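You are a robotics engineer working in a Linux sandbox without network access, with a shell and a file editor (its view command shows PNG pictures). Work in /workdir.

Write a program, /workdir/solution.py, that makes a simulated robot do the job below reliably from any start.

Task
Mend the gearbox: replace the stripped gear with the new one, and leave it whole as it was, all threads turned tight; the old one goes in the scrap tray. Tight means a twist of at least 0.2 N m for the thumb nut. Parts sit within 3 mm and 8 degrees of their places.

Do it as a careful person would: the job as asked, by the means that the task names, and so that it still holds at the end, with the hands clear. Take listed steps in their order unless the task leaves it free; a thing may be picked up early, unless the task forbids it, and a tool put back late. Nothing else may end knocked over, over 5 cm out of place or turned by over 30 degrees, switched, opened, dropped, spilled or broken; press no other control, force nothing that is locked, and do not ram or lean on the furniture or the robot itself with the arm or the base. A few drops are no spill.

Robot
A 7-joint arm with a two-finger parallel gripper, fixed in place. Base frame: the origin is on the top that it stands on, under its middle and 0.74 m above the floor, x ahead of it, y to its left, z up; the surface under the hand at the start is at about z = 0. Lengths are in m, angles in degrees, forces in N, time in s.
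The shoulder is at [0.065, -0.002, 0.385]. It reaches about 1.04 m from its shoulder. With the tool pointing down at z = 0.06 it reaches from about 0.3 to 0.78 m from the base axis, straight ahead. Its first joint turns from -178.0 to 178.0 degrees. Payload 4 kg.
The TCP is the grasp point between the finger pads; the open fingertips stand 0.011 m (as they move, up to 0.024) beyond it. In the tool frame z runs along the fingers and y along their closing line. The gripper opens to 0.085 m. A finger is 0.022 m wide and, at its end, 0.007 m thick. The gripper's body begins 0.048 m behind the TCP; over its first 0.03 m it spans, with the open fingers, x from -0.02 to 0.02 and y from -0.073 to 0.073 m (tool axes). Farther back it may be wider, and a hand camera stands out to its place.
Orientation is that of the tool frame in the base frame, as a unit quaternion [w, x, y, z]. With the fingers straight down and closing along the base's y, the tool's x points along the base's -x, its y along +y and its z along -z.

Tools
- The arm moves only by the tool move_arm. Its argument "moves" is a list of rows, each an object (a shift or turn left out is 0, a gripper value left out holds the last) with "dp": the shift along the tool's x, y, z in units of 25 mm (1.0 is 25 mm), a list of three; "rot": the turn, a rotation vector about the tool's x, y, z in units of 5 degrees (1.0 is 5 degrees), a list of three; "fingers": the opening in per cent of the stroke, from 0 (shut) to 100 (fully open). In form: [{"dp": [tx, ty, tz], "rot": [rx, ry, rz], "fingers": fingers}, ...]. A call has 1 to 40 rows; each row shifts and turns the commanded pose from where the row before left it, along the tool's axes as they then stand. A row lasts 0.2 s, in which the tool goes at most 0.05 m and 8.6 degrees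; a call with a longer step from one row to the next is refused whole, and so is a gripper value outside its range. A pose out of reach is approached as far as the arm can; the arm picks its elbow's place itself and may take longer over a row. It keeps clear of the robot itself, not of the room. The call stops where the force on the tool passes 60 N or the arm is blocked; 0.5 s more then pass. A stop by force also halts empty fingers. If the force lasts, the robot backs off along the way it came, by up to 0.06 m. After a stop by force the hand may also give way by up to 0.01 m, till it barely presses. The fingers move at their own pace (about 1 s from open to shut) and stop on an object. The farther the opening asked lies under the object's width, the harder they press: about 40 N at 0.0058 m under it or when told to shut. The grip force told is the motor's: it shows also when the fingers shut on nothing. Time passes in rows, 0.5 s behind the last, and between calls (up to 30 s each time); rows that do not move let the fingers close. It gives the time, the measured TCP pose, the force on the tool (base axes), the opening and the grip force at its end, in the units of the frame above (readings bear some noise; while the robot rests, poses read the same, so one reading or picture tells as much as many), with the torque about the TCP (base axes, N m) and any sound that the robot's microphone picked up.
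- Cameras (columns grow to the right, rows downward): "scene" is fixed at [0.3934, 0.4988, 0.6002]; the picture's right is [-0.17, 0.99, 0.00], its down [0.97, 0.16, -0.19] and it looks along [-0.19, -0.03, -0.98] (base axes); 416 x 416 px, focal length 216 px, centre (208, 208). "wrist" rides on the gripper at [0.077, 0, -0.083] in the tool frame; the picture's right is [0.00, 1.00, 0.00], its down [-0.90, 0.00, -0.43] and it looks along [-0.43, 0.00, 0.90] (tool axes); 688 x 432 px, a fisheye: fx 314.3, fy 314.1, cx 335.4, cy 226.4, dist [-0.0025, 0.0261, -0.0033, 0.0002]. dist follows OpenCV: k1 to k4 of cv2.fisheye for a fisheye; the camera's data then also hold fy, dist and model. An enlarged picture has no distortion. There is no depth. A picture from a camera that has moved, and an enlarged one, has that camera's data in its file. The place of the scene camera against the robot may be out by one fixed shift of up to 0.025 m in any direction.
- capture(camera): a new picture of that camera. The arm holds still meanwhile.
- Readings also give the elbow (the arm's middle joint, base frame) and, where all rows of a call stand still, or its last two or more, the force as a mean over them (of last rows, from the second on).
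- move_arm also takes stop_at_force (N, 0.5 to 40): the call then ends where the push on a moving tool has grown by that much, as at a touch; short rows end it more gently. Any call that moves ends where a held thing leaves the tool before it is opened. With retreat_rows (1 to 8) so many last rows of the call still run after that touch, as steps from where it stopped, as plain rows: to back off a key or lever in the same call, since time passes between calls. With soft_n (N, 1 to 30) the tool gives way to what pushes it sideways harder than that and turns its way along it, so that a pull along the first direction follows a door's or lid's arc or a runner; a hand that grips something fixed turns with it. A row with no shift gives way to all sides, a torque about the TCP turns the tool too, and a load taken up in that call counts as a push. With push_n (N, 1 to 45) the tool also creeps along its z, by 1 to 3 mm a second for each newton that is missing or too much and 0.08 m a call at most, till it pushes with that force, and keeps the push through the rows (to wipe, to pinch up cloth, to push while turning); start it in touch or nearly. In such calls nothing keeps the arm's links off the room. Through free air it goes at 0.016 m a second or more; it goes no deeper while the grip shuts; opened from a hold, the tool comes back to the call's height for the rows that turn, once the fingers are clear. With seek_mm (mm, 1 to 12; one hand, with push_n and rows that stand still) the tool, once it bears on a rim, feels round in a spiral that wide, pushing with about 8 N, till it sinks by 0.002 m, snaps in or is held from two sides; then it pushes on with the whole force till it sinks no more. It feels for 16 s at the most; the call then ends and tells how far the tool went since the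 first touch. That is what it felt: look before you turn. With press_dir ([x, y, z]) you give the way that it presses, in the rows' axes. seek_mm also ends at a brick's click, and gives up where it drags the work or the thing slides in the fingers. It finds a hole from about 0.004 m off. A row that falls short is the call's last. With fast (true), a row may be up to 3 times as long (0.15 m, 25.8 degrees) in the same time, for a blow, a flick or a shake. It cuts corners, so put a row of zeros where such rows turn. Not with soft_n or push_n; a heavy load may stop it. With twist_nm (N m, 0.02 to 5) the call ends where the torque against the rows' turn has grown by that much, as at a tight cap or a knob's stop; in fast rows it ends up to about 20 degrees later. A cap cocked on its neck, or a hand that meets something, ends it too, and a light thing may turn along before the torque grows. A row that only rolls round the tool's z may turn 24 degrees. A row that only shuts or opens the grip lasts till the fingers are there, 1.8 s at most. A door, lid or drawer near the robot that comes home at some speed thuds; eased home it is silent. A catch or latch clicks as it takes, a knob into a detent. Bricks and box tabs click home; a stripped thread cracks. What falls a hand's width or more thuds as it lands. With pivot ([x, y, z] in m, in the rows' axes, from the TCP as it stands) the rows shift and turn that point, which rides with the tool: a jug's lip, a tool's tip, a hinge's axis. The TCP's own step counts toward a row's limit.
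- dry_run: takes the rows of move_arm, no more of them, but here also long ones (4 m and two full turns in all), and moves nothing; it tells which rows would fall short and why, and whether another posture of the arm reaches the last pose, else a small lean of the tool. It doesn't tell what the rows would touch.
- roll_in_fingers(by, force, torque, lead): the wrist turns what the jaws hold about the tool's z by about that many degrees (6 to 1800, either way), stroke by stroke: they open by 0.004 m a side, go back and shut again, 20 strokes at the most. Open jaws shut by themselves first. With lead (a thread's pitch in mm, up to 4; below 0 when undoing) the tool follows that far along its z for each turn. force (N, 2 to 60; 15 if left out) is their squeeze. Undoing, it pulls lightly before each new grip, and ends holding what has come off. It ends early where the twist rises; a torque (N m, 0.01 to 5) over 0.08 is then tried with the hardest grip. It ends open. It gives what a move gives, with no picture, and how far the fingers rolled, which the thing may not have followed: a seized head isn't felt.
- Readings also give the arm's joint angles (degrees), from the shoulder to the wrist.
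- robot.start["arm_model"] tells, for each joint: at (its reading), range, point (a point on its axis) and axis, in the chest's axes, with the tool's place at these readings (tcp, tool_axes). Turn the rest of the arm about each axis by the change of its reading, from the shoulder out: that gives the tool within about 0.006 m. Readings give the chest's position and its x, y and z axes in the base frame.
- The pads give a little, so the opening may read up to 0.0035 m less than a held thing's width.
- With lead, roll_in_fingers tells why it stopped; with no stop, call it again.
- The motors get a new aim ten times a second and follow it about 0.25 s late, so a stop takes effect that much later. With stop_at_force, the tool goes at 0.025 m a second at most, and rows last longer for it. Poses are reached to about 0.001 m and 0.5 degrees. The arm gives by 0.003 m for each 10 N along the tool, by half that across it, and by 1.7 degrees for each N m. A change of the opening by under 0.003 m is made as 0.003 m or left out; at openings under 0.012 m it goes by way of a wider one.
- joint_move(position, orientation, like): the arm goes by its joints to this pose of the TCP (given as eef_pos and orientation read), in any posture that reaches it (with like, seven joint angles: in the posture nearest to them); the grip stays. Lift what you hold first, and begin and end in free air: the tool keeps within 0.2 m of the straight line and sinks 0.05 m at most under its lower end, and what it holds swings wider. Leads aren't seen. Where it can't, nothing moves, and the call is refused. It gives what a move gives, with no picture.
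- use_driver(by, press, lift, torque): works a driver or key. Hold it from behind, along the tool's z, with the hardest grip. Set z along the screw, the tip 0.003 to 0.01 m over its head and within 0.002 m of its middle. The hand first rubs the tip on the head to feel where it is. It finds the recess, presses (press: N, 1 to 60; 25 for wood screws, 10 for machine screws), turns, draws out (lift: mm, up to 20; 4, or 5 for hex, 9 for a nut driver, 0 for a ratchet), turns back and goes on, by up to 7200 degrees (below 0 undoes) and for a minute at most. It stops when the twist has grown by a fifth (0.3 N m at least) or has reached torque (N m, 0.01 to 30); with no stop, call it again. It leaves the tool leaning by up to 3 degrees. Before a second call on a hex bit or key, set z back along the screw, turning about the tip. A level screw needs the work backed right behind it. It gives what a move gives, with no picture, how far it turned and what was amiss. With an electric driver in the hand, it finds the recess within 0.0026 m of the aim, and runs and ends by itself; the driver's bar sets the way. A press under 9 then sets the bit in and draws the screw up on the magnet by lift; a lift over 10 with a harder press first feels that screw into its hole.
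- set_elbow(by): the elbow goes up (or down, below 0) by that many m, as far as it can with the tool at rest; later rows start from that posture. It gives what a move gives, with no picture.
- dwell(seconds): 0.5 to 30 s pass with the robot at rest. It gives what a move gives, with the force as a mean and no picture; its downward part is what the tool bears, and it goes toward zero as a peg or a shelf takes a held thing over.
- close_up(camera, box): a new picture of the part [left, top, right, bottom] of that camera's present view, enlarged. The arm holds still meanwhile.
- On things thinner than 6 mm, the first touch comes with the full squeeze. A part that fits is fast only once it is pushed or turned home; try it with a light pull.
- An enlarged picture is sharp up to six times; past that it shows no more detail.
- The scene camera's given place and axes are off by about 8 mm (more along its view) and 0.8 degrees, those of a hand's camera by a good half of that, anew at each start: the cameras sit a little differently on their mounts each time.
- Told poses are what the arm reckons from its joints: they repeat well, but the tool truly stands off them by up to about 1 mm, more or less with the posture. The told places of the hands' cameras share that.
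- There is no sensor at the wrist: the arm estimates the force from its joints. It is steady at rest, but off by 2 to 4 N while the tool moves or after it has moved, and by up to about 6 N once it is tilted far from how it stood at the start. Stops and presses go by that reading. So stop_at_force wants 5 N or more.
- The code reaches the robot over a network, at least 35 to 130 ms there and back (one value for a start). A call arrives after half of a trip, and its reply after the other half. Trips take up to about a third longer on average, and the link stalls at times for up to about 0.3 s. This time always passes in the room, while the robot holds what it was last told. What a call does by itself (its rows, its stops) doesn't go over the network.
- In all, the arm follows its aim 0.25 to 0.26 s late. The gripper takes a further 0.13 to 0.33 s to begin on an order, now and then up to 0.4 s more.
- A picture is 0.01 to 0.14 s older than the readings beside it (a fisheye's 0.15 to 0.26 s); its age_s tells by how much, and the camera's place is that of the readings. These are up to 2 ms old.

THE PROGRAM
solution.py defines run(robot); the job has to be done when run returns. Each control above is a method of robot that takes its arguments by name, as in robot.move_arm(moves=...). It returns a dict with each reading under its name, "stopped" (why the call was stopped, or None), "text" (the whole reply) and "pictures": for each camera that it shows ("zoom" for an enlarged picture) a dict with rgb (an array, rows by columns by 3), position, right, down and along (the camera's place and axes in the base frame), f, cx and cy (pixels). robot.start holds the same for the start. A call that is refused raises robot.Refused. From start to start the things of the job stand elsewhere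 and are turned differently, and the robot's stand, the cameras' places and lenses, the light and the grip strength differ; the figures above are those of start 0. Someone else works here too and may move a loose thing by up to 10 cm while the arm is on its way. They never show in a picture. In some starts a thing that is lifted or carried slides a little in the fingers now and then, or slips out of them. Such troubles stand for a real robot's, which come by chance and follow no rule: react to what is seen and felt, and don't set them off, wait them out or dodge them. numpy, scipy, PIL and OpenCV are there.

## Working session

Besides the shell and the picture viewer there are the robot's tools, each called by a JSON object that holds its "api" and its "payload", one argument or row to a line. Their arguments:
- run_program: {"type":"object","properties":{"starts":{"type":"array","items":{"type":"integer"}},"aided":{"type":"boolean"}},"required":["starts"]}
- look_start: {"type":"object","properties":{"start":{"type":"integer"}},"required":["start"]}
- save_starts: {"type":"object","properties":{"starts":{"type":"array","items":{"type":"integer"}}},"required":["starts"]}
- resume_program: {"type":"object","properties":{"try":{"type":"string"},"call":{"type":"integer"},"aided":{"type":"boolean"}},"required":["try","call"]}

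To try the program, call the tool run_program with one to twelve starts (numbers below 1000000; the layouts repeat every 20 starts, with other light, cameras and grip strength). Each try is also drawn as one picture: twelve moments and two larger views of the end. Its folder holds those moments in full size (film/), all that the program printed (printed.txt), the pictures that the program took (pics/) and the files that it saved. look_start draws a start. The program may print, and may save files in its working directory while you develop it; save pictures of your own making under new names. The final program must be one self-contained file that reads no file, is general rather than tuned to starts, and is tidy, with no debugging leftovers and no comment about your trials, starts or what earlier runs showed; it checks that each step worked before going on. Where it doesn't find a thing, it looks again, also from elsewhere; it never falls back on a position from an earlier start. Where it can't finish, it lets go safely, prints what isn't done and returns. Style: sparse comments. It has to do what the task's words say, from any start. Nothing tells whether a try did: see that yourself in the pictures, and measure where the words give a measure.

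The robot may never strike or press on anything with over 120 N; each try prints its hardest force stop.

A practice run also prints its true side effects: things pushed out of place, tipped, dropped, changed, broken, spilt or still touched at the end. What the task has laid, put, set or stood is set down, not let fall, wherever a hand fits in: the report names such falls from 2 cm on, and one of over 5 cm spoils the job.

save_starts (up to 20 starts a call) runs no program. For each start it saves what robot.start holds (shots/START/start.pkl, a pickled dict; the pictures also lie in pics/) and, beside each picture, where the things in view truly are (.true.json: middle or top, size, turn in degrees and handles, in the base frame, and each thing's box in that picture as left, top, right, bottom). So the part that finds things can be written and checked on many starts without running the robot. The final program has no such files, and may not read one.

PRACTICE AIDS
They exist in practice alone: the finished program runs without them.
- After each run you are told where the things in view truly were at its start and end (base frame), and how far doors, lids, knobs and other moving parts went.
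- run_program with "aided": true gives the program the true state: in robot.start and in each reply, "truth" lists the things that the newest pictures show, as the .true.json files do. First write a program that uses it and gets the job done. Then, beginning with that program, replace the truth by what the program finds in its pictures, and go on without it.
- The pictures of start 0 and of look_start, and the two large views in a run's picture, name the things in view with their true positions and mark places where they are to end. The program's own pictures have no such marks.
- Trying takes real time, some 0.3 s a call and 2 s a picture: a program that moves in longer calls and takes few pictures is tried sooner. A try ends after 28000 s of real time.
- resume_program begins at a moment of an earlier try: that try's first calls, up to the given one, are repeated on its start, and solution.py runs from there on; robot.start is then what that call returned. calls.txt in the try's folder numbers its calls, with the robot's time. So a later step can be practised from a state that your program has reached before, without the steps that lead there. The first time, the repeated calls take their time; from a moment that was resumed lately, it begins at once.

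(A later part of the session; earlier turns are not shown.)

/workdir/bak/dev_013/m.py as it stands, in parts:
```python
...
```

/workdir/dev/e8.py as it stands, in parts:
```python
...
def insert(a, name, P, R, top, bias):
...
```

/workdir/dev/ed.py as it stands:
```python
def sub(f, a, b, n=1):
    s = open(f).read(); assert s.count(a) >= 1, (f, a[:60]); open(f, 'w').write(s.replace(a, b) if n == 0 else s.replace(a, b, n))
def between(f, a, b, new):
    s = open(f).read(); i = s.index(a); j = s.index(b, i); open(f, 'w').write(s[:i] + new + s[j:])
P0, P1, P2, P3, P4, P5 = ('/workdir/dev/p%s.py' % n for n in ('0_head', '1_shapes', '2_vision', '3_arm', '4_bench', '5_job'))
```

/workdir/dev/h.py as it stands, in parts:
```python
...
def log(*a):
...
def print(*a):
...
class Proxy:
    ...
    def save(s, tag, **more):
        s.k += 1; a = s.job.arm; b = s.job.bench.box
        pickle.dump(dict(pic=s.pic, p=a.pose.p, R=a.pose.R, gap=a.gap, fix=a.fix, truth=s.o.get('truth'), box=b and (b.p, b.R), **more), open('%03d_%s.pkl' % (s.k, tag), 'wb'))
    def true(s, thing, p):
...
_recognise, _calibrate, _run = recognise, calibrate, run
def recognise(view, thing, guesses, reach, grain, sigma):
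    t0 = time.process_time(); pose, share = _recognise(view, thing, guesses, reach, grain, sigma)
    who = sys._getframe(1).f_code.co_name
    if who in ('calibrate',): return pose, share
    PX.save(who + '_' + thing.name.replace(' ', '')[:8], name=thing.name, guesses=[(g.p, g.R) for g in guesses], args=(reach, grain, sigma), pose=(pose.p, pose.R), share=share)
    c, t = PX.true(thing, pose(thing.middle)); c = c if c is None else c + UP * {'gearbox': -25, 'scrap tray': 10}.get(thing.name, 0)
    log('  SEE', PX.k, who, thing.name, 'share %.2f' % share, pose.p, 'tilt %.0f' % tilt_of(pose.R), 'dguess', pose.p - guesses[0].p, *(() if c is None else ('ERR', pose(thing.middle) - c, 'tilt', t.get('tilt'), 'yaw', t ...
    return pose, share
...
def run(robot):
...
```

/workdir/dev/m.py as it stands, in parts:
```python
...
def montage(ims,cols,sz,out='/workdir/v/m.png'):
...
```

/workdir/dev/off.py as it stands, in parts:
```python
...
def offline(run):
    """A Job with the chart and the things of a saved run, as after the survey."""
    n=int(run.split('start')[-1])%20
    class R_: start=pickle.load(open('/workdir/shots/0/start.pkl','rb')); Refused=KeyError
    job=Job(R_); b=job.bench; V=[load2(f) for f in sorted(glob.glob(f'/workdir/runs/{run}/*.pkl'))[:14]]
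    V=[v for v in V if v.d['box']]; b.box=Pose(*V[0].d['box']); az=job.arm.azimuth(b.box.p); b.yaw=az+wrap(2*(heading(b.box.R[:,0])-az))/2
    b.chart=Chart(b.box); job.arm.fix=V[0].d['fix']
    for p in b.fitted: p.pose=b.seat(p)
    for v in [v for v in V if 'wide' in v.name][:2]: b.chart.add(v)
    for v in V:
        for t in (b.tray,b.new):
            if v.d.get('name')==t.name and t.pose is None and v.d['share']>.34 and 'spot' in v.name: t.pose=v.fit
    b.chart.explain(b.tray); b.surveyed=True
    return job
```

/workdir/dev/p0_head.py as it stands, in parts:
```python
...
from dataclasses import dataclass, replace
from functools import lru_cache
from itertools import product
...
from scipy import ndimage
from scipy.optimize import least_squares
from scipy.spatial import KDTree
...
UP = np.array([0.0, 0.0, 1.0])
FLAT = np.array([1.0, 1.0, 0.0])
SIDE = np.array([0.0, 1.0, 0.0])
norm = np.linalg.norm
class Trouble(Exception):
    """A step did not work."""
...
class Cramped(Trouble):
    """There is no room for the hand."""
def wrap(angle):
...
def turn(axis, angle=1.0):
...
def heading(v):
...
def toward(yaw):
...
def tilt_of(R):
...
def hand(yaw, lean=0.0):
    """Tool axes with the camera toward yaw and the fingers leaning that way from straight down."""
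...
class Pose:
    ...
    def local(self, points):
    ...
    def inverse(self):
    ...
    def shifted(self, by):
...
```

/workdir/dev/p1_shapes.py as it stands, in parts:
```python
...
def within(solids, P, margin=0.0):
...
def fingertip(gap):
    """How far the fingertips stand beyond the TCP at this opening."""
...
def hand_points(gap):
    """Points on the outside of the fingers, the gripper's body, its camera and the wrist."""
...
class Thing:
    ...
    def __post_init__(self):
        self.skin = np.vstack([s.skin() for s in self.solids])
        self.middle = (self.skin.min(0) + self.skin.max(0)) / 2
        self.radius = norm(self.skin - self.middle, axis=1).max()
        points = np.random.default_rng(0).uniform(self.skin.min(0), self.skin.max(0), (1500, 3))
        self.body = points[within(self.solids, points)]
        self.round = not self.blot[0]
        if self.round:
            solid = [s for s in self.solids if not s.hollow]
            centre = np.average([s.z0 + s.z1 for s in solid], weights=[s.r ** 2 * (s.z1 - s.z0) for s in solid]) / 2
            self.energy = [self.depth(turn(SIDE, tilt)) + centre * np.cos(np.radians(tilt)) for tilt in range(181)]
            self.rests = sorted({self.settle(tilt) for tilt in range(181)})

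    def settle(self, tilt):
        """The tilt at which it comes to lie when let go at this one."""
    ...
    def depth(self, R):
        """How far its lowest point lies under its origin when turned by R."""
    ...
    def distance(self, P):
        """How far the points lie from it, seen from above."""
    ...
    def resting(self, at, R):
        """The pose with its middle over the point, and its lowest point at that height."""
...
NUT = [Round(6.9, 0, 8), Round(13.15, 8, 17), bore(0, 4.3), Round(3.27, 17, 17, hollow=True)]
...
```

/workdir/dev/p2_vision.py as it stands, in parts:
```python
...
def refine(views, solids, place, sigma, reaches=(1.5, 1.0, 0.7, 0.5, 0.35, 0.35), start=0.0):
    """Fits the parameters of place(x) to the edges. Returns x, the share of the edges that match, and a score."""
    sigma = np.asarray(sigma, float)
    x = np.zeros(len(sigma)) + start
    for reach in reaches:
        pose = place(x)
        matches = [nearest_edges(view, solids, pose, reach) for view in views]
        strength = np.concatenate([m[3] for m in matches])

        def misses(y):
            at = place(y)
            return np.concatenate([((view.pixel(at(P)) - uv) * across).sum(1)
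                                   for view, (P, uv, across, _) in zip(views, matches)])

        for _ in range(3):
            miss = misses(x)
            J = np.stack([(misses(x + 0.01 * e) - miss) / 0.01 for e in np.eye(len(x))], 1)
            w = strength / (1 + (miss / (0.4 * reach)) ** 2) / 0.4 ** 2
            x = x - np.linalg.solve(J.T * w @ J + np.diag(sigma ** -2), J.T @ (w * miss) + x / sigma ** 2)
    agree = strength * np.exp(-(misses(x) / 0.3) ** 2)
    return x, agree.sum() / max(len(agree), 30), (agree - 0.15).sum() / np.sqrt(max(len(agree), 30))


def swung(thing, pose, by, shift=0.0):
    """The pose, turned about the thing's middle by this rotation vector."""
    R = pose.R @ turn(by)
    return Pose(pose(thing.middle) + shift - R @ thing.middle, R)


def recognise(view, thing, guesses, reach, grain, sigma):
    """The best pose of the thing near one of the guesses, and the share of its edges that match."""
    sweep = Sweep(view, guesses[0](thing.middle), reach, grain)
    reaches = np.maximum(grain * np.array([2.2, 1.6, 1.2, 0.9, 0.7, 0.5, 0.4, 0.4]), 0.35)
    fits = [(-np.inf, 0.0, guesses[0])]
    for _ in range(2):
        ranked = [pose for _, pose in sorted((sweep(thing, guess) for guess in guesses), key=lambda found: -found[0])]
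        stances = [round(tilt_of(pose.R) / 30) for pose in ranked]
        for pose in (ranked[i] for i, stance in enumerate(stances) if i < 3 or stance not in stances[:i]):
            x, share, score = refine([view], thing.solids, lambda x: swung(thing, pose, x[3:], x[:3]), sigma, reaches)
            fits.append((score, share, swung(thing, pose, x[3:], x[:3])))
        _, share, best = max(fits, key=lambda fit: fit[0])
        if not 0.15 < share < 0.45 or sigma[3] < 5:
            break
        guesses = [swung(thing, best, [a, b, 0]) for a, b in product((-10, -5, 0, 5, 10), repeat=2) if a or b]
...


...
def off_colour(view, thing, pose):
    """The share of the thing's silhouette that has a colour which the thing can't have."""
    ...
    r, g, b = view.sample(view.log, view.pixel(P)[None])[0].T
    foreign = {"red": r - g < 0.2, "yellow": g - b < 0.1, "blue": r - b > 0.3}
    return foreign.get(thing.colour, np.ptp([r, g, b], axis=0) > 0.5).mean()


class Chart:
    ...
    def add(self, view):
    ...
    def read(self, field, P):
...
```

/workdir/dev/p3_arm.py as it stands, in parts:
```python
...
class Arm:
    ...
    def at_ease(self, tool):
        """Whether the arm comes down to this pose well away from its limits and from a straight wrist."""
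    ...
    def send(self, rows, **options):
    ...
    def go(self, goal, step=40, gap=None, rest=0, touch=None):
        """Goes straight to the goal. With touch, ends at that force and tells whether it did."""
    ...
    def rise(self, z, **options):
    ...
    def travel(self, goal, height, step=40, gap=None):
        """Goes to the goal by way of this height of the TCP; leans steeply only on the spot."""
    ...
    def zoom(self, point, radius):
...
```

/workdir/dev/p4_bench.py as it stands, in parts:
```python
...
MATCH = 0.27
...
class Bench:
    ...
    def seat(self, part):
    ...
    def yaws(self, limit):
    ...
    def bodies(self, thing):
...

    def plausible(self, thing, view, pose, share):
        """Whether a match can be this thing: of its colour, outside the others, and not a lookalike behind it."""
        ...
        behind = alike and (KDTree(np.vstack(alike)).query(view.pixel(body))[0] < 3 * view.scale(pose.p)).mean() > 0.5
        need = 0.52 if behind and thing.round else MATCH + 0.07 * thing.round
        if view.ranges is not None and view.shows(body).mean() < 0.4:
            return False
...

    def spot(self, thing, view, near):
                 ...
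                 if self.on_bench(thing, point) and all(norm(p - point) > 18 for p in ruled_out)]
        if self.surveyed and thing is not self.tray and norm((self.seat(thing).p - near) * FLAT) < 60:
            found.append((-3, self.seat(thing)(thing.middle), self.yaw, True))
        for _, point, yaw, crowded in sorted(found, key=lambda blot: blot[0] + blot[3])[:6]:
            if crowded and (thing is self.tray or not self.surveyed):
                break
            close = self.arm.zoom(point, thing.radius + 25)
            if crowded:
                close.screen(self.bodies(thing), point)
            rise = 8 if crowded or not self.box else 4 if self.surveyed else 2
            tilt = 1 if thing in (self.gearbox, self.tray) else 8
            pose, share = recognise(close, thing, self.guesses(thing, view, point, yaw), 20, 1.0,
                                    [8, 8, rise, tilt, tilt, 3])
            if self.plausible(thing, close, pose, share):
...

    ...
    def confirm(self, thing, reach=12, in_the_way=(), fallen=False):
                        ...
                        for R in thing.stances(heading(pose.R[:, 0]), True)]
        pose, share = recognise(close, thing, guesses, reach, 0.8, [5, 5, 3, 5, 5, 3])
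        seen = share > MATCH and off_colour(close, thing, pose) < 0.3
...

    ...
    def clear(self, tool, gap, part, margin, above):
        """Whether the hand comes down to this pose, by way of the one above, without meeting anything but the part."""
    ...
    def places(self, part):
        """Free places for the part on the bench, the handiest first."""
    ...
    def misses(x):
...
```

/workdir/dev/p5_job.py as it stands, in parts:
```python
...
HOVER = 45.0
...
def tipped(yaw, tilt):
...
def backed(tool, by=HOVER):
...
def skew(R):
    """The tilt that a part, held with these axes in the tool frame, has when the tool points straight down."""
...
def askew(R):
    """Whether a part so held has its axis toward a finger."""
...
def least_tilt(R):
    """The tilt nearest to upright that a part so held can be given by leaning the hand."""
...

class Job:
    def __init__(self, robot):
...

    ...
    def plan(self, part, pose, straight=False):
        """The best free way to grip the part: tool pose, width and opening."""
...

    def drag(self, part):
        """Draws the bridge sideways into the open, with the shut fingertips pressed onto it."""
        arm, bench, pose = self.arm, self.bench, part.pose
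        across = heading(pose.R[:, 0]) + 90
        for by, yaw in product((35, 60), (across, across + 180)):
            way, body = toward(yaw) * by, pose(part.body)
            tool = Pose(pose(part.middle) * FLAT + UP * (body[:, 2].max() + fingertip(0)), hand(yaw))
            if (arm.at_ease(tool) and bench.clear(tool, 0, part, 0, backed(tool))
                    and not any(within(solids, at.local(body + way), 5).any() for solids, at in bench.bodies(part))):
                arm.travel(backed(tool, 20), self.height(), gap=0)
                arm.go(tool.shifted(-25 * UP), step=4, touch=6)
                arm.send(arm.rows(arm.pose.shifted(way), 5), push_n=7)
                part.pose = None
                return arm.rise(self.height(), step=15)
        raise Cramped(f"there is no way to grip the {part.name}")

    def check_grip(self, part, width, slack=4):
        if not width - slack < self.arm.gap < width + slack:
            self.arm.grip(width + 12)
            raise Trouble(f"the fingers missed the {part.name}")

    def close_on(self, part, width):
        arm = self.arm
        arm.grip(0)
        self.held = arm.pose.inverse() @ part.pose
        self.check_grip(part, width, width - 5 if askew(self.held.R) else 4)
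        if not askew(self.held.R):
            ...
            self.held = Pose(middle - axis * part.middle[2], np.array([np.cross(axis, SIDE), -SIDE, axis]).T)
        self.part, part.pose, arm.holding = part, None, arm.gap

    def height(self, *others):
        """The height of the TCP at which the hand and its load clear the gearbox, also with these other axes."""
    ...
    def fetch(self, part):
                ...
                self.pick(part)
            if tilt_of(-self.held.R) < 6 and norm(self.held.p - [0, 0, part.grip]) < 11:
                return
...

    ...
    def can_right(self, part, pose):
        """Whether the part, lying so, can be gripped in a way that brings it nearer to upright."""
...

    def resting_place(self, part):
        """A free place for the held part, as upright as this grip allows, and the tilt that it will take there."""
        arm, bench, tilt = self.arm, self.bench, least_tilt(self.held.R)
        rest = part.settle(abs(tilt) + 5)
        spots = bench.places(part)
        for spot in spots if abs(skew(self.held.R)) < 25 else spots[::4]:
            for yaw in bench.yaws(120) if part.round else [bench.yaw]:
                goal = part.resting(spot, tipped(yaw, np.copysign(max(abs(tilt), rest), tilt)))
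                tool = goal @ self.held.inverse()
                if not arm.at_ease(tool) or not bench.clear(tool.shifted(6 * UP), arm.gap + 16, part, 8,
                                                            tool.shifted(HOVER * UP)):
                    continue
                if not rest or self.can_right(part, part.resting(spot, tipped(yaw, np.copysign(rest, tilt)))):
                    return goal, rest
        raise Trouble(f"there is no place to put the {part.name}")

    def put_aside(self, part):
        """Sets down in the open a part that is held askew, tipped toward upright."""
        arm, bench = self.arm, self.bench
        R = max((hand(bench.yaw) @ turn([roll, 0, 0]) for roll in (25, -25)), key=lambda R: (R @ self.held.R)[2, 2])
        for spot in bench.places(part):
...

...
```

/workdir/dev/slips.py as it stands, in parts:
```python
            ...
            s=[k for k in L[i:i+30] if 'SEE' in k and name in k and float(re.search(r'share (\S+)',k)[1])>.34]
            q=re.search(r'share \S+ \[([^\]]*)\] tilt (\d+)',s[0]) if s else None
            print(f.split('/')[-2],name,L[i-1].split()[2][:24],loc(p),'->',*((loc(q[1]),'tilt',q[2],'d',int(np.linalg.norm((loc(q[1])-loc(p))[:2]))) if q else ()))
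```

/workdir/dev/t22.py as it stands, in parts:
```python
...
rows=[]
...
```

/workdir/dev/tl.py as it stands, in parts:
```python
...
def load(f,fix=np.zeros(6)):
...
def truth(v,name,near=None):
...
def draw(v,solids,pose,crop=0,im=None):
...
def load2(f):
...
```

View /workdir/v/m.png

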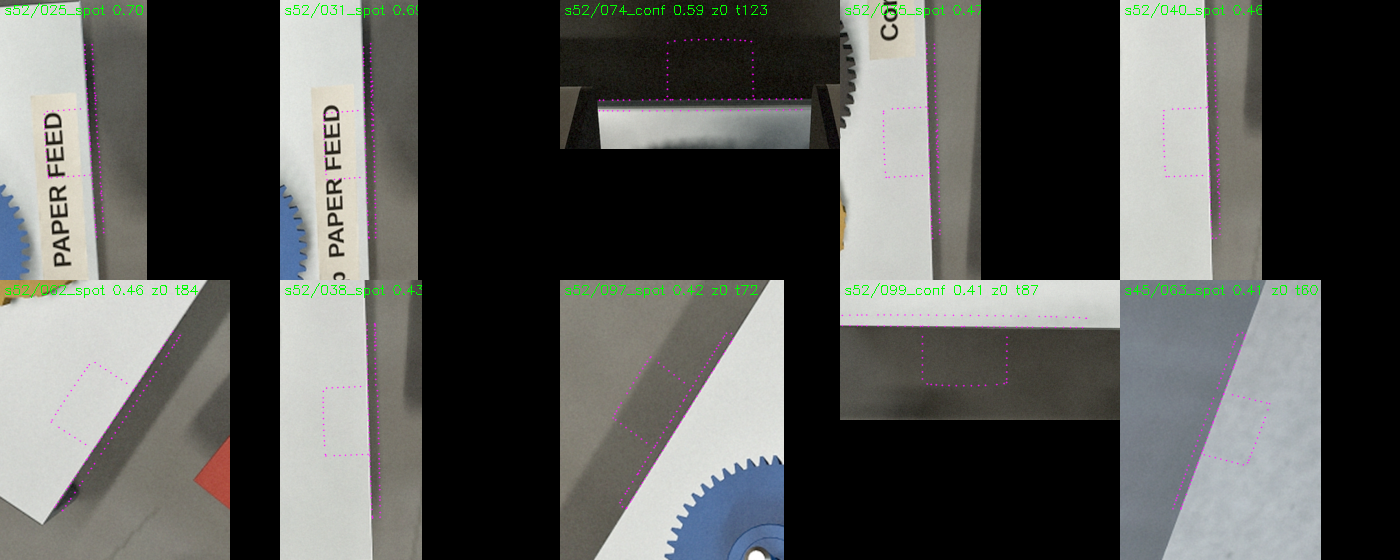

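```bash
cd /workdir
cat > /tmp/e.py <<'E'
exec(open('/workdir/dev/ed.py').read())
between(P2, '    agree = strength *', 'def swung', '''    agree = strength * np.exp(-(misses(x) / 0.3) ** 2)
    across = np.vstack([m[2] for m in matches])
    weakest = eigh(across.T * agree @ across, across.T @ across + 1e-6 * np.eye(2))[0][0]
    share = min(agree.sum() / max(len(agree), 30), 1.6 * weakest)  # a mere straight edge matches in one direction only
    return x, share, (share - 0.15) * np.sqrt(len(agree))


''')
sub(P0, 'from scipy.optimize', 'from scipy.linalg import eigh\nfrom scipy.optimize')
sub(P2, 'def recognise(view, thing, guesses, reach, grain, sigma):', 'def recognise(view, thing, guesses, reach, grain, sigma, likely=lambda pose: True):')
sub(P2, '''            fits.append((score, share, swung(thing, pose, x[3:], x[:3])))
''', '''            fit = swung(thing, pose, x[3:], x[:3])
            fits.append((score if likely(fit) else score / 2, share, fit))
''')
sub(P2, '''    foreign = {"red": r - g < 0.2, "yellow": g - b < 0.1, "blue": r - b > 0.3}
    return foreign.get(thing.colour, np.ptp([r, g, b], axis=0) > 0.5).mean()
''', '''    gaudy = np.ptp([r, g, b], axis=0) > 0.5
    return {"red": r - g < 0.2, "yellow": g - b < 0.1, "blue": r - b > 0.3, "dark": gaudy | (g > 4.5),
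            "light": gaudy | (g < 3.9)}[thing.colour].mean()
''')
sub(P4, '''    def plausible(self''', '''    def supported(self, thing, pose):
        """Whether the thing would stay in this pose: at rest on the bench, or propped on something."""
        low = pose.p[2] - thing.depth(pose.R)
        if low < 6 and min(abs(tilt_of(pose.R) - rest) for rest in thing.rests) < 10:
            return low > -8
        P = pose(np.vstack([thing.skin, thing.body]))
        return low > -8 and any(within(solids, at.local(P), 5).any() for solids, at in self.bodies(thing))

    def plausible(self''')
sub(P4, '''        need = 0.52 if behind and thing.round else MATCH + 0.07 * thing.round
''', '''        need = 0.52 if behind and thing.round or not self.supported(thing, pose) else MATCH + 0.07 * thing.round
''')
between(P4, '''        if self.surveyed and thing is not self.tray and norm(''', '''            if crowded and (thing is''', '''        found = sorted(found, key=lambda blot: blot[0] + blot[3])[:5]
        if self.surveyed and thing is not self.tray and norm((self.seat(thing).p - near) * FLAT) < 60:
            found.insert(2, (0, self.seat(thing)(thing.middle), self.yaw, True))
        for _, point, yaw, crowded in found:
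''')
sub(P4, '''                                    [8, 8, rise, tilt, tilt, 3])''', '''                                    [8, 8, rise, tilt, tilt, 3], partial(self.supported, thing))''')
sub(P4, '''reach, 0.8, [5, 5, 3, 5, 5, 3])''', '''reach, 0.8, [5, 5, 3, 5, 5, 3], partial(self.supported, thing))''')
sub(P0, 'import lru_cache', 'import lru_cache, partial')
sub(P1, '''        self.round = not self.blot[0]
''', '''        self.round, self.rests = not self.blot[0], [0, 90, 180]
''')
H='/workdir/dev/h.py'
sub(H, 'def recognise(view, thing, guesses, reach, grain, sigma):', 'def recognise(view, thing, guesses, reach, grain, sigma, *more):')
sub(H, '_recognise(view, thing, guesses, reach, grain, sigma)', '_recognise(view, thing, guesses, reach, grain, sigma, *more)')
sub(H, 'box=b and (b.p, b.R),', 'box=b and (b.p, b.R), poses=[t.pose and (t.pose.p, t.pose.R) for t in s.job.bench.things],')
sub(H, "log('  SEE', PX.k, who, thing.name, 'share %.2f' % share,", "log('  SEE', PX.k, who, thing.name, 'share %.2f' % share, 'off%.0f' % (10 * off_colour(view, thing, pose)) + ('' if not more or more[0](pose) else 'FLOAT'),")
sub('/workdir/dev/slips.py', r"share \S+ \[", r"share \S+ (?:off\S+ )?\[")
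E
python3 /tmp/e.py; cat > dev/t24.py <<'E'
# share and colour of saved fits by the present measures: t24.py run...
exec(open('/workdir/dev/tl.py').read())
import multiprocessing as mp
def one(f):
    d=pickle.load(open(f,'rb'))
    if d['share']<.27 or not d['truth']: return
    v=load2(f); th=v.thing; m=v.fit(th.middle); T=truth(v,{'bridge':'bearing bridge','gearbox':'bearing bridge'}.get(th.name,th.name),m) if th.name!='scrap tray' else None
    err=norm(m-1000*np.array(T['centre'])) if T else 999; dt=abs(tilt_of(v.fit.R)-(T.get('tilt') or 0)) if T else 0
    kind='ok' if err<7 and dt<12 or th.name in('gearbox','scrap tray') else 'pose' if err<30 else 'false'
    sh=refine([v],th.solids,lambda x:swung(th,v.fit,x[3:],x[:3]),[1,1,1,1,1,1],[.4])[1]
    return th.name,kind,sh,f,off_colour(v,th,v.fit),0,v.fit.p[2]-th.depth(v.fit.R),d['share']
F=[f for a in sys.argv[1:] for k in('spot','confirm','inspect') for f in sorted(glob.glob(f'runs/{a}_start*/*_{k}_*pkl'))]
with mp.Pool(2) as P: rows=[r for r in P.map(one,F,20) if r]
pickle.dump(rows,open('/tmp/rows.pkl','wb'))
for name in sorted({r[0] for r in rows}):
  for kind in ('ok','false'):
    R=[r for r in rows if r[:2]==(name,kind)]; G=[r for r in R if r[4]<.25]
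    if G: print(name[:8],kind,len(R),'colour ok',len(G),'share',np.percentile([r[2] for r in G],[0,2,10,50,90,98,100]),'ratio',np.percentile([r[2]/r[7] for r in G],[0,5,50]),'off',np.percentile([r[4] for r in R],[50,95,100]))
E
time python3 dev/t24.py 013 016 020; dev/w.sh 020_start41 "can't be set upright" 22 0 | head -24
```

```text
black ge ok 124 colour ok 124 share [0.31 0.33 0.4  0.53 0.66 0.69 0.71] ratio [0.98 0.99 1.01] off [0.   0.04 0.14]
black ge false 397 colour ok 12 share [0.04 0.04 0.06 0.25 0.36 0.38 0.39] ratio [0.1  0.11 0.74] off [0.93 1.   1.  ]
blue gea ok 126 colour ok 126 share [0.38 0.43 0.5  0.59 0.69 0.71 0.74] ratio [0.75 0.97 1.01] off [0.   0.   0.08]
blue gea false 35 colour ok 35 share [0.06 0.07 0.07 0.08 0.11 0.14 0.14] ratio [0.15 0.17 0.23] off [0. 0. 0.]
bridge ok 207 colour ok 185 share [0.21 0.38 0.51 0.55 0.66 0.82 0.82] ratio [0.54 0.98 1.01] off [0.02 0.28 0.37]
encoder  ok 144 colour ok 102 share [0.37 0.52 0.59 0.68 0.75 0.81 0.83] ratio [0.95 0.99 1.01] off [0.08 0.65 0.8 ]
encoder  false 82 colour ok 43 share [0.01 0.02 0.02 0.04 0.15 0.17 0.18] ratio [0.03 0.04 0.1 ] off [0.19 1.   1.  ]
new gear ok 113 colour ok 113 share [0.27 0.27 0.3  0.55 0.64 0.67 0.69] ratio [0.99 1.   1.  ] off [0.01 0.12 0.2 ]
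new gear false 16 colour ok 2 share [0.06 0.06 0.07 0.12 0.17 0.18 0.18] ratio [0.19 0.2  0.35] off [0.53 0.53 0.53]
scrap tr ok 55 colour ok 55 share [0.12 0.27 0.32 0.38 0.44 0.47 0.47] ratio [0.42 0.74 1.  ] off [0.02 0.15 0.22]
stripped ok 111 colour ok 111 share [0.34 0.38 0.41 0.54 0.65 0.69 0.74] ratio [0.84 0.98 1.01] off [0.02 0.11 0.18]
thumb nu ok 140 colour ok 139 share [0.4  0.44 0.53 0.59 0.64 0.65 0.66] ratio [0.93 1.01 1.04] off [0.05 0.1  0.26]
pick p [498 74 62] F [0 -0 0] gap 52 q [3 49 -9 106 16 24 -24] 
pick p [500 74 27] F [0 0 0] gap 52 q [4 54 -7 105 17 21 -24] 
grip<close_on p [499 74 27] F [0 -0 0] gap 28 q [4 54 -7 105 17 21 -24] 
pull<lift p [500 74 144] F [-0 -0 -1] gap 28 q [1 40 -12 105 13 36 -21] 
travel<hover<park p [498 74 85] F [-2 -1 -0] gap 28 q [3 47 -9 106 15 27 -22] 
 SEE 27 inspect bridge share 0.54 [468 74 58] tilt 0 ERR [-0 -0 0] tilt 0
travel<park p [499 73 71] F [0 -1 0] gap 28 q [3 48 -8 106 15 25 -23] 
descend<park p [498 74 27] F [0 -0 1] gap 28 q [4 54 -6 106 16 20 -23] TOUCH 
grip<let_go<park p [498 73 27] F [-1 1 1] gap 43 q [4 54 -6 106 16 20 -23] 
rise<let_go<park p [498 74 72] F [1 -0 0] gap 43 q [3 48 -8 106 15 25 -22] 
travel p [498 74 72] F [1 -0 0] gap 52 q [3 48 -8 106 15 25 -22] 
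 SEE 28 confirm bridge share 0.54 [468 73 0] tilt 0 ERR [-0 -0 0] tilt 0
pick p [498 74 62] F [0 -0 -1] gap 52 q [3 49 -8 106 15 24 -22] 
pick p [498 73 27] F [-0 0 -0] gap 52 q [4 54 -6 106 15 20 -23] 
grip<close_on p [497 73 27] F [1 0 1] gap 28 q [4 54 -6 106 15 20 -23] 
pull<lift p [498 73 144] F [0 0 -2] gap 28 q [1 39 -11 105 12 35 -19] 
travel<hover<park p [497 74 85] F [-0 0 -0] gap 28 q [3 46 -8 106 13 27 -21] 
 SEE 29 inspect bridge share 0.55 [468 74 58] tilt 0 ERR [-0 0 0] tilt 0
travel<park p [498 74 72.] F [1 -1 -0] gap 28 q [4 48 -8 106 13 25 -21] 
descend<park p [498 74 27] F [-0 -1 0] gap 28 q [5 54 -6 106 14 20 -22] TOUCH 
grip<let_go<park p [498 74 27] F [0 -2 1] gap 43 q [5 54 -6 106 14 20 -22] 
rise<let_go<park p [498 73 72] F [0 -1 -0] gap 43 q [4 48 -7 106 13 25 -21] 
PRINT bridge: the bridge can't be set upright
real	0m27.161s
user	0m38.541s
sys	0m8.151s
```

```bash
cd /workdir; cat > /tmp/e.py <<'E'
exec(open('/workdir/dev/ed.py').read())
sub(P2, '''"dark": gaudy | (g > 4.5),
            "light": gaudy | (g < 3.9)}''', '''"light": gaudy,
            "dark": gaudy | (g > 4.5)}''')
E
python3 /tmp/e.py; python3 dev/t24.py 013 016 020 | grep -E "encoder|new"; cat > dev/t25.py <<'E'
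exec(open('/workdir/dev/tl.py').read())
rows=pickle.load(open('/tmp/rows.pkl','rb')); ims=[]
R=[r for r in rows if r[1]=='ok' and 'inspect' not in r[3] and (r[4]>.22 or r[2]<.3)]
print(len(R))
seen=set()
for r in R:
    k=(r[0],r[3].split('/')[1])
    if k in seen: continue
    seen.add(k); print(r[3][5:],'%.2f %.2f off %.2f'%(r[2],r[7],r[4]))
    v=load2(r[3]); n,i=draw(v,v.thing.solids,v.fit,60); ims.append((n[:14]+' %.2f o%.2f'%(r[2],r[4]),i))
montage(ims[:15],5,280)
E
python3 dev/t25.py
```

```text
encoder  ok 144 colour ok 144 share [0.37 0.52 0.55 0.65 0.74 0.79 0.83] ratio [0.95 0.99 1.01] off [0.   0.   0.09]
encoder  false 82 colour ok 47 share [0.01 0.02 0.02 0.04 0.17 0.35 0.37] ratio [0.03 0.04 0.11] off [0.15 1.   1.  ]
new gear ok 113 colour ok 113 share [0.27 0.27 0.3  0.55 0.64 0.67 0.69] ratio [0.99 1.   1.  ] off [0.   0.   0.03]
new gear false 16 colour ok 7 share [0.05 0.05 0.05 0.06 0.14 0.17 0.18] ratio [0.16 0.16 0.19] off [0.26 0.36 0.42]
94
013_start0/002_spot_gearbox.pkl 0.53 0.53 off 0.59
013_start12/002_spot_gearbox.pkl 0.40 0.40 off 0.33
013_start12/050_spot_scraptra.pkl 0.26 0.28 off 0.09
013_start13/002_spot_gearbox.pkl 0.38 0.38 off 0.46
013_start15/002_spot_gearbox.pkl 0.37 0.37 off 0.51
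013_start16/002_spot_gearbox.pkl 0.23 0.31 off 0.35
013_start3/003_spot_gearbox.pkl 0.37 0.38 off 0.34
013_start4/002_spot_gearbox.pkl 0.36 0.35 off 0.42
013_start6/002_spot_gearbox.pkl 0.53 0.52 off 0.43
013_start6/049_spot_scraptra.pkl 0.12 0.28 off 0.02
013_start7/002_spot_gearbox.pkl 0.37 0.36 off 0.41
013_start8/009_spot_gearbox.pkl 0.29 0.29 off 0.33
016_start10/002_spot_gearbox.pkl 0.42 0.42 off 0.36
016_start10/040_spot_bridge.pkl 0.37 0.37 off 0.28
016_start11/002_spot_gearbox.pkl 0.47 0.47 off 0.42
016_start17/002_spot_gearbox.pkl 0.54 0.54 off 0.54
016_start18/002_spot_gearbox.pkl 0.52 0.52 off 0.52
016_start2/002_spot_gearbox.pkl 0.47 0.47 off 0.42
016_start24/002_spot_gearbox.pkl 0.55 0.55 off 0.57
016_start32/002_spot_gearbox.pkl 0.36 0.35 off 0.52
016_start32/053_spot_newgear.pkl 0.27 0.28 off 0.02
016_start34/002_spot_gearbox.pkl 0.64 0.64 off 0.56
016_start46/002_spot_gearbox.pkl 0.62 0.62 off 0.42
016_start5/002_spot_gearbox.pkl 0.47 0.47 off 0.36
016_start9/002_spot_gearbox.pkl 0.45 0.45 off 0.39
020_start40/002_spot_gearbox.pkl 0.45 0.45 off 0.44
020_start41/002_spot_gearbox.pkl 0.53 0.53 off 0.40
020_start42/002_spot_gearbox.pkl 0.55 0.55 off 0.54
020_start43/002_spot_gearbox.pkl 0.53 0.53 off 0.35
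020_start44/002_spot_gearbox.pkl 0.40 0.40 off 0.38
020_start44/040_spot_bridge.pkl 0.41 0.78 off 0.37
020_start45/002_spot_gearbox.pkl 0.53 0.52 off 0.37
020_start52/002_spot_gearbox.pkl 0.53 0.52 off 0.29
020_start53/002_spot_gearbox.pkl 0.39 0.38 off 0.42
```

View /workdir/v/m.png

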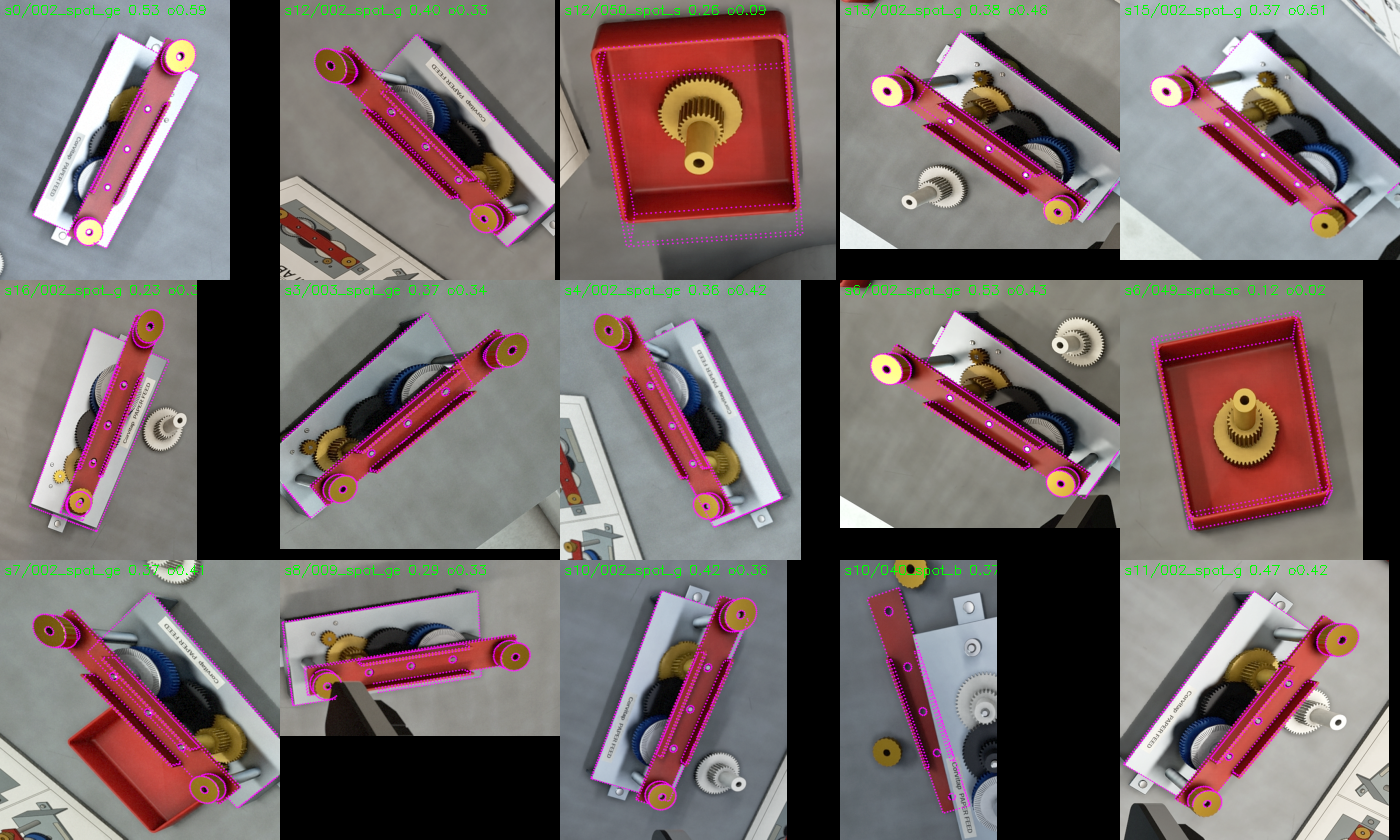

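```bash
cd /workdir; cat > /tmp/e.py <<'E'
exec(open('/workdir/dev/ed.py').read())
sub(P4, '''            if crowded:
                close.screen''', '''            if self.surveyed:
                close.screen''')
sub(P4, '''            close = self.arm.zoom(point, thing.radius + 25)
''', '''            reach = 30 if thing is self.tray else 20
            close = self.arm.zoom(point, thing.radius + reach + 5)
''')
sub(P4, "yaw), 20, 1.0,", "yaw), reach, 1.0,")
sub(P5, "norm(self.held.p - [0, 0, part.grip]) < 11", "abs(self.held.p[2] - part.grip) < 11")
between(P5, '    def drag(self', '    def check_grip', '''    def drag(self, part):
        """Draws the bridge into the open, with the shut fingertips pressed onto it."""
        arm, bench, pose = self.arm, self.bench, part.pose
        across, body = heading(pose.R[:, 0]) + 90, pose(part.body)
        ways = []
        for by, yaw, aside in product((30, 45, 60, 80), (across, across + 180), (0, 35, -35)):
            way = toward(yaw + aside) * by
            tool = Pose(pose(part.middle) * FLAT + UP * (body[:, 2].max() + fingertip(0)), hand(yaw))
            swept = np.vstack([body + way * share for share in (0.4, 0.7, 1, 1.2)])
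            met = [solids for solids, at in bench.bodies(part) if within(solids, at.local(swept), 1).any()]
            if all(solids is NUT for solids in met) and bench.clear(tool, 0, part, 0, backed(tool)):
                with suppress(Cramped):
                    self.plan(part, pose.shifted(0.8 * way))
                    ways.append((len(met), len(ways), tool, way))
        if not ways:
            raise Cramped(f"there is no way to grip the {part.name}")
        _, _, tool, way = min(ways)
        arm.travel(backed(tool, 20), self.height(), gap=0)
        arm.go(tool.shifted(-25 * UP), step=4, touch=6)
        arm.send(arm.rows(arm.pose.shifted(way), 5), push_n=7)
        part.pose = None
        arm.rise(self.height(), step=15)

''')
between(P5, '    def resting_place', '    def put_aside', '''    def resting_place(self, part):
        """A free place for the held part, as upright as this grip allows, and the tilt that it will take there."""
        arm, bench, held = self.arm, self.bench, skew(self.held.R)
        spots = bench.places(part)
        for share in (1, 0.8, 0.6, 0):
            tilt = wrap(held + share * wrap(least_tilt(self.held.R) - held))
            rest = part.settle(abs(tilt) + 5)
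            if 0 < share < 1 and rest >= part.settle(abs(held)):
                continue
            for spot, yaw in product(spots[::1 if abs(held) < 25 else 3], bench.yaws(120 if part.round else 1)):
                goal = part.resting(spot, tipped(yaw, np.copysign(max(abs(tilt), rest), tilt)))
                tool = goal @ self.held.inverse()
                if not arm.at_ease(tool) or not bench.clear(tool.shifted(6 * UP), round(arm.gap + 16), part, 8,
                                                            tool.shifted(HOVER * UP)):
                    continue
                if not rest or self.can_right(part, part.resting(spot, tipped(yaw, np.copysign(rest, tilt)))):
                    return goal, rest
        raise Trouble(f"there is no place to put the {part.name}")

''')
E
python3 /tmp/e.py; cat > dev/t26.py <<'E'
# kinematic rehearsal of righting: t26.py
exec(open('/workdir/dev/off.py').read())
import multiprocessing as mp
from collections import Counter
def case(a):
    run,k,seed=a; rng=np.random.default_rng(seed); job=offline(run); b=job.bench; t0=time.time()
    part=(b.fitted+[b.new])[k]
    for p in b.fitted[:k]: p.pose=None
    part.pose=None
    for p in b.fitted[:min(k,6)]: p.pose=p.resting(b.places(p)[0],turn(UP,b.yaw))
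    for _ in range(200):
        tilt=rng.choice(part.rests[1:]); pose=part.resting(b.box([rng.uniform(-200,200),rng.uniform(-220,-50),0]),turn(UP,rng.uniform(0,360))@turn(SIDE,tilt))
        if job.arm.distance(pose.p)>240 and not any(within(s,at.local(pose(part.skin)),1).any() for s,at in b.bodies(part)): break
    tr=f'{run[4:]} {part.name[:6]} {b.box.local(pose.p)[:2].round()} r{job.arm.distance(pose.p):.0f} t{tilt}'
    try:
        for n in range(7):
            tool,width,gap=job.plan(part,pose); job.held=tool.inverse()@pose; job.arm.gap=width
            tr+=f' [{"A" if askew(job.held.R) else ""}L{tilt_of(-tool.R):.0f} w{width:.0f}'
            if askew(job.held.R):
                R=hand(b.yaw)@job.held.R; pose=part.resting(b.places(part)[0],turn(UP,heading(R[:,2]))@turn(SIDE,part.settle(tilt_of(R)-20))); tr+=']'; continue
            goal,rest=job.resting_place(part); tr+=f'>{tilt_of(goal.R):.0f}/{rest}]'
            if not rest: return n+1,tr,time.time()-t0
            pose=part.resting(goal(part.middle)*FLAT,turn(UP,heading(goal.R[:,2]))@turn(SIDE,rest))
        return 9,tr+' LOOP',time.time()-t0
    except Trouble as t: return 9,tr+' '+str(t)[9:22],time.time()-t0
A=[(f'020_start{s}',k,s*100+k*10+j) for s in (40,41,42,43,52) for k in (1,3,4,5,6) for j in range(int(sys.argv[1]))]
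with mp.Pool(2) as P: res=P.map(case,A,1)
print(Counter(r[0] for r in res),'time',np.percentile([r[2] for r in res],[50,90,100]))
for r in res:
    if r[0]>3 or r[2]>20: print(r[1],'%.0fs'%r[2])
E
time python3 dev/t26.py 4
```

```text
multiprocessing.pool.RemoteTraceback: 
"""
Traceback (most recent call last):
  File "/workdir/dev/t26.py", line 6, in case
    run,k,seed=a; rng=np.random.default_rng(seed); job=offline(run); b=job.bench; t0=time.time()
                                                       ~~~~~~~^^^^^
  File "<string>", line 14, in offline
  File "<string>", line 274, in explain
  File "<string>", line 174, in distance
TypeError: 'NoneType' object is not callable
"""

The above exception was the direct cause of the following exception:

Traceback (most recent call last):
  File "/workdir/dev/t26.py", line 27, in <module>
    with mp.Pool(2) as P: res=P.map(case,A,1)
                              ~~~~~^^^^^^^^^^
TypeError: 'NoneType' object is not callable

real	3m15.354s
user	6m16.963s
sys	0m7.566s
```

```bash
cd /workdir; sed -i "s/v.d\['share'\]>.34/v.d['share']>(.27 if t is b.tray else .34)/; s/\[:14\]/[:16]/" dev/off.py; time python3 dev/t26.py 4 2>&1 | tail -40
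```

```text
start40 encode [ 143. -168.] r353 t180 [L38 w52>180/180] [L38 w52>180/180] [L38 w52>180/180] [L38 w52>180/180] [L38 w52>180/180] [L38 w52>180/180] [L38 w52>180/180] LOOP 15s
start40 black  [ 110. -149.] r367 t180 [L38 w57 no place to p 4s
start40 stripp [-127.  -76.] r553 t113 [L0 w52 no place to p 4s
start40 stripp [ -39. -152.] r497 t180 [L38 w52 no place to p 4s
start41 thumb  [123. -72.] r266 t180 [L0 w26>110/90] [L20 w26 no place to p 7s
start41 thumb  [ -17. -117.] r408 t180 [L0 w26>180/180] [L0 w26>180/180] [L0 w26>180/180] [L0 w26>180/180] [L0 w26>180/180] [L0 w26>180/180] [L0 w26>180/180] LOOP 18s
start41 thumb  [ -24. -208.] r433 t180 [L0 w26>180/180] [L0 w26>180/180] [L0 w26>180/180] [L0 w26>180/180] [L0 w26>180/180] [L0 w26>180/180] [L0 w26>180/180] LOOP 20s
start41 encode [-122. -134.] r514 t180 [L38 w52>180/180] [L38 w52>180/180] [L38 w52>180/180] [L38 w52>180/180] [L38 w52>180/180] [L38 w52>180/180] [L38 w52>180/180] LOOP 8s
start41 encode [-196. -154.] r589 t180 [L38 w52>180/180] [L38 w52>180/180] [L38 w52>180/180] [L38 w52>180/180] [L38 w52>180/180] [L38 w52>180/180] [L38 w52>180/180] LOOP 7s
start41 encode [ 35. -92.] r354 t180 [L38 w52>180/180] [L38 w52>180/180] [L38 w52>180/180] [L38 w52>180/180] [L38 w52>180/180] [L38 w52>180/180] [L38 w52>180/180] LOOP 8s
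start41 encode [ -78. -199.] r482 t180 [L38 w52>180/180] [L38 w52>180/180] [L38 w52>180/180] [L38 w52>180/180] [L38 w52>180/180] [L38 w52>180/180] [L38 w52>180/180] LOOP 7s
start41 blue g [ 141. -126.] r252 t180 [L20 w57>180/180] [L38 w57>180/180] [L38 w57>180/180] [L38 w57>180/180] [L38 w57>180/180] [L38 w57>180/180] [L38 w57>180/180] LOOP 10s
start41 black  [ -72. -216.] r481 t180 [L38 w57 no place to p 1s
start41 stripp [ -40. -215.] r450 t180 [L38 w52 no place to p 0s
start41 stripp [ -61. -185.] r462 t180 [L38 w52 no place to p 0s
start42 thumb  [ -23. -204.] r463 t180 [L0 w26>180/180] [L0 w26>180/180] [L0 w26>180/180] [L0 w26>180/180] [L0 w26>180/180] [L0 w26>180/180] [L0 w26>180/180] LOOP 22s
start42 thumb  [ 16. -76.] r394 t180 [L0 w26>180/180] [L0 w26>180/180] [L0 w26>180/180] [L0 w26>180/180] [L0 w26>180/180] [L0 w26>180/180] [L0 w26>180/180] LOOP 20s
start42 encode [-130. -144.] r549 t180 [L38 w52>180/180] [L38 w52>180/180] [L38 w52>180/180] [L38 w52>180/180] [L38 w52>180/180] [L38 w52>180/180] [L38 w52>180/180] LOOP 8s
start42 encode [ 185. -163.] r257 t180 [L20 w52>180/180] [L38 w52>180/180] [L38 w52>180/180] [L38 w52>180/180] [L38 w52>180/180] [L38 w52>180/180] [L38 w52>180/180] LOOP 9s
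start42 encode [  58. -102.] r356 t180 [L0 w52>180/180] [L38 w52>180/180] [L38 w52>180/180] [L38 w52>180/180] [L38 w52>180/180] [L38 w52>180/180] [L38 w52>180/180] LOOP 6s
start42 encode [-161. -161.] r583 t180 [L38 w52>180/180] [L38 w52>180/180] [L38 w52>180/180] [L38 w52>180/180] [L38 w52>180/180] [L38 w52>180/180] [L38 w52>180/180] LOOP 9s
start42 blue g [-102. -132.] r519 t180 [L38 w57>180/180] [L38 w57>180/180] [L38 w57>180/180] [L38 w57>180/180] [L38 w57>180/180] [L38 w57>180/180] [L38 w57>180/180] LOOP 16s
start42 black  [-195.  -90.] r605 t180 [L38 w57 no place to p 2s
start42 stripp [ 178. -216.] r292 t180 [L38 w52 no place to p 2s
start43 thumb  [ -12. -214.] r513 t180 [L0 w26>180/180] [L0 w26>180/180] [L0 w26>110/90] [L0 w26>20/0] 8s
start43 encode [ 107. -130.] r612 t180 [L38 w52>180/180] [L38 w52>180/180] [L38 w52>180/180] [L38 w52>180/180] [L38 w52>180/180] [L38 w52>180/180] [L38 w52>180/180] LOOP 10s
start43 encode [ 183. -177.] r694 t180 [L38 w52>180/180] [L38 w52>180/180] [L38 w52>180/180] [L38 w52>180/180] [L38 w52>180/180] [L38 w52>180/180] [L38 w52>180/180] LOOP 10s
start43 encode [-181. -199.] r348 t180 [L38 w52>180/180] [L38 w52>180/180] [L38 w52>180/180] [L38 w52>180/180] [L38 w52>180/180] [L38 w52>180/180] [L38 w52>180/180] LOOP 10s
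start43 encode [-174. -151.] r339 t180 [L38 w52>180/180] [L38 w52>180/180] [L38 w52>180/180] [L38 w52>180/180] [L38 w52>180/180] [L38 w52>180/180] [L38 w52>180/180] LOOP 8s
start43 blue g [ 139. -212.] r657 t180 [L38 w57>180/180] [L38 w57>180/180] [L38 w57>180/180] [L38 w57>180/180] [L38 w57>180/180] [L38 w57>180/180] [L38 w57>180/180] LOOP 13s
start43 blue g [-115. -126.] r391 t90 [L0 w22 no place to p 4s
start43 blue g [  52. -209.] r572 t180 [L38 w57>180/180] [L38 w57>180/180] [L38 w57>180/180] [L38 w57>180/180] [L38 w57>180/180] [L38 w57>180/180] [L38 w57>180/180] LOOP 15s
start43 black  [-56. -94.] r446 t180 [L38 w57 no place to p 3s
start43 black  [ 173. -156.] r681 t180 [L38 w57 no place to p 2s
start43 stripp [-148.  -99.] r355 t180 [L38 w52 no place to p 2s
start52 thumb  [  57. -139.] r583 t180 [L0 w26>180/180] [L0 w26>180/180] [L0 w26>110/90] [L0 w26>20/0] 6s
start52 encode [-177.  -66.] r338 t180 [L38 w52>180/180] [L38 w52>180/180] [L38 w52>180/180] [L38 w52>180/180] [L38 w52>180/180] [L38 w52>180/180] [L38 w52>180/180] LOOP 7s
start52 encode [ -44. -168.] r499 t180 [L38 w52>180/180] [L38 w52>180/180] [L38 w52>180/180] [L38 w52>180/180] [L38 w52>180/180] [L38 w52>180/180] [L38 w52>180/180] LOOP 8s
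start52 blue g [-128. -146.] r414 t180 [L38 w57>180/180] [L38 w57>180/180] [L38 w57>90/90] [L20 w22>0/0] 4s
start52 blue g [  99. -191.] r640 t180 [L38 w57>180/180] [L38 w57>180/180] [L38 w57>90/90] [L20 w22>0/0] 4s
real	4m19.749s
user	8m24.213s
sys	0m8.833s
```

```bash
cd /workdir; cat > dev/t27.py <<'E'
exec(open('/workdir/dev/off.py').read())
for run in ('020_start41','020_start43'):
    job=offline(run); b=job.bench; k=3; part=b.fitted[k]
    for p in b.fitted[:k+1]: p.pose=None
    for p in b.fitted[:k]: p.pose=p.resting(b.places(p)[0],turn(UP,b.yaw)); print(p.name,b.box.local(p.pose.p).round())
    pose=part.resting(b.box([-120,-130,0]),turn(SIDE,180)); tool,w,gap=job.plan(part,pose); held=tool.inverse()@pose; tilt=least_tilt(held.R); print('skew',skew(held.R),'tilt',tilt,'rest',part.settle(abs(tilt)+5),part.rests,held.p)
    S=b.box.local(b.places(part)); M={}
    for s in S:
        c='.'
        for yaw in b.yaws(120):
            goal=part.resting(b.box(s),tipped(yaw,tilt)); t=goal@held.inverse()
            if job.arm.at_ease(t):
                c='e' if c=='.' else c
                if b.clear(t.shifted(6*UP),round(w+16),part,8,t.shifted(HOVER*UP)): c='C'
        M[round(s[0]/10),round(s[1]/10)]=c
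    print(t.p[2], t(hand_points(68))[:,2].min())
    for y in range(4,-19,-2): print('%4d'%(y*10),''.join(M.get((x,y),' ') for x in range(-30,30)))
E
python3 dev/t27.py
```

```text
thumb nut [-160.  -40.    0.]
thumb nut [ -10. -100.    0.]
bridge [ -10. -160.    0.]
skew -142.0 tilt -72.0 rest 0 [0, 180] [-0.62  0.   14.21]
29.020493030033172 -11.92670272694987
  40                                                             
  20                                                             
   0                                                             
 -20                                                             
 -40                                                             
 -60  eeeeeeee                                                   
 -80  eeeeeeeee                                                  
-100  eeeeeeeeeeeee                                              
-120   eeeeeeeeeeeeee                                            
-140   eeeeeeeeeeeee                                             
-160   eeeeeeeeeeeee                                             
-180   eeeeeeeeeeeee                                             
thumb nut [-100. -100.    0.]
thumb nut [160. -40.   0.]
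bridge [   0. -180.    0.]
skew -142.00000000000003 tilt -72.00000000000003 rest 0 [0, 180] [-0.62  0.   14.21]
12.920842376891315 -304.37224206718355
  40                                                .            
  20                                                             
   0                                                             
 -20                                                             
 -40                                                             
 -60            ...                                              
 -80            ...                                              
-100            ...                                ..            
-120            ....                          .......            
-140           ......                            ....            
-160           ......                             ...            
-180          .......                             ..             
```

```bash
cd /workdir; cat > /tmp/e.py <<'E'
exec(open('/workdir/dev/ed.py').read())
between(P5, '''        self.held = arm.pose.inverse() @ part.pose
        self.check_grip''', '''        self.part, part.pose, arm.holding''', '''        self.held = clamped(part, part.pose, arm.pose)
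        self.check_grip(part, width, width - 5 if askew(self.held.R) else 4)
''')
sub(P5, '''class Job:''', '''def clamped(part, pose, tool):
    """The pose in the tool frame that a part lying so takes when the fingers shut on it."""
    held = tool.inverse() @ pose
    if askew(held.R):
        return held
    axis = (tool.R[2] if tilt_of(pose.R) < 10 else held.R[:, 2]) * [1, 0, 1]
    axis /= norm(axis)
    return Pose(held(part.middle) * [1, 0, 1] - axis * part.middle[2], np.array([np.cross(axis, SIDE), -SIDE, axis]).T)


class Job:''')
sub('/workdir/dev/t26.py', 'job.held=tool.inverse()@pose', 'job.held=clamped(part,pose,tool)')
sub('/workdir/dev/t27.py', 'held=tool.inverse()@pose', 'held=clamped(part,pose,tool)')
E
python3 /tmp/e.py; time python3 dev/t26.py 5 2>&1 | cut -c1-150 | tail -30
```

```text
Counter({1: 68, 2: 50, 3: 7}) time [0.17 0.62 2.69]
real	1m14.024s
user	2m17.330s
sys	0m8.422s
```

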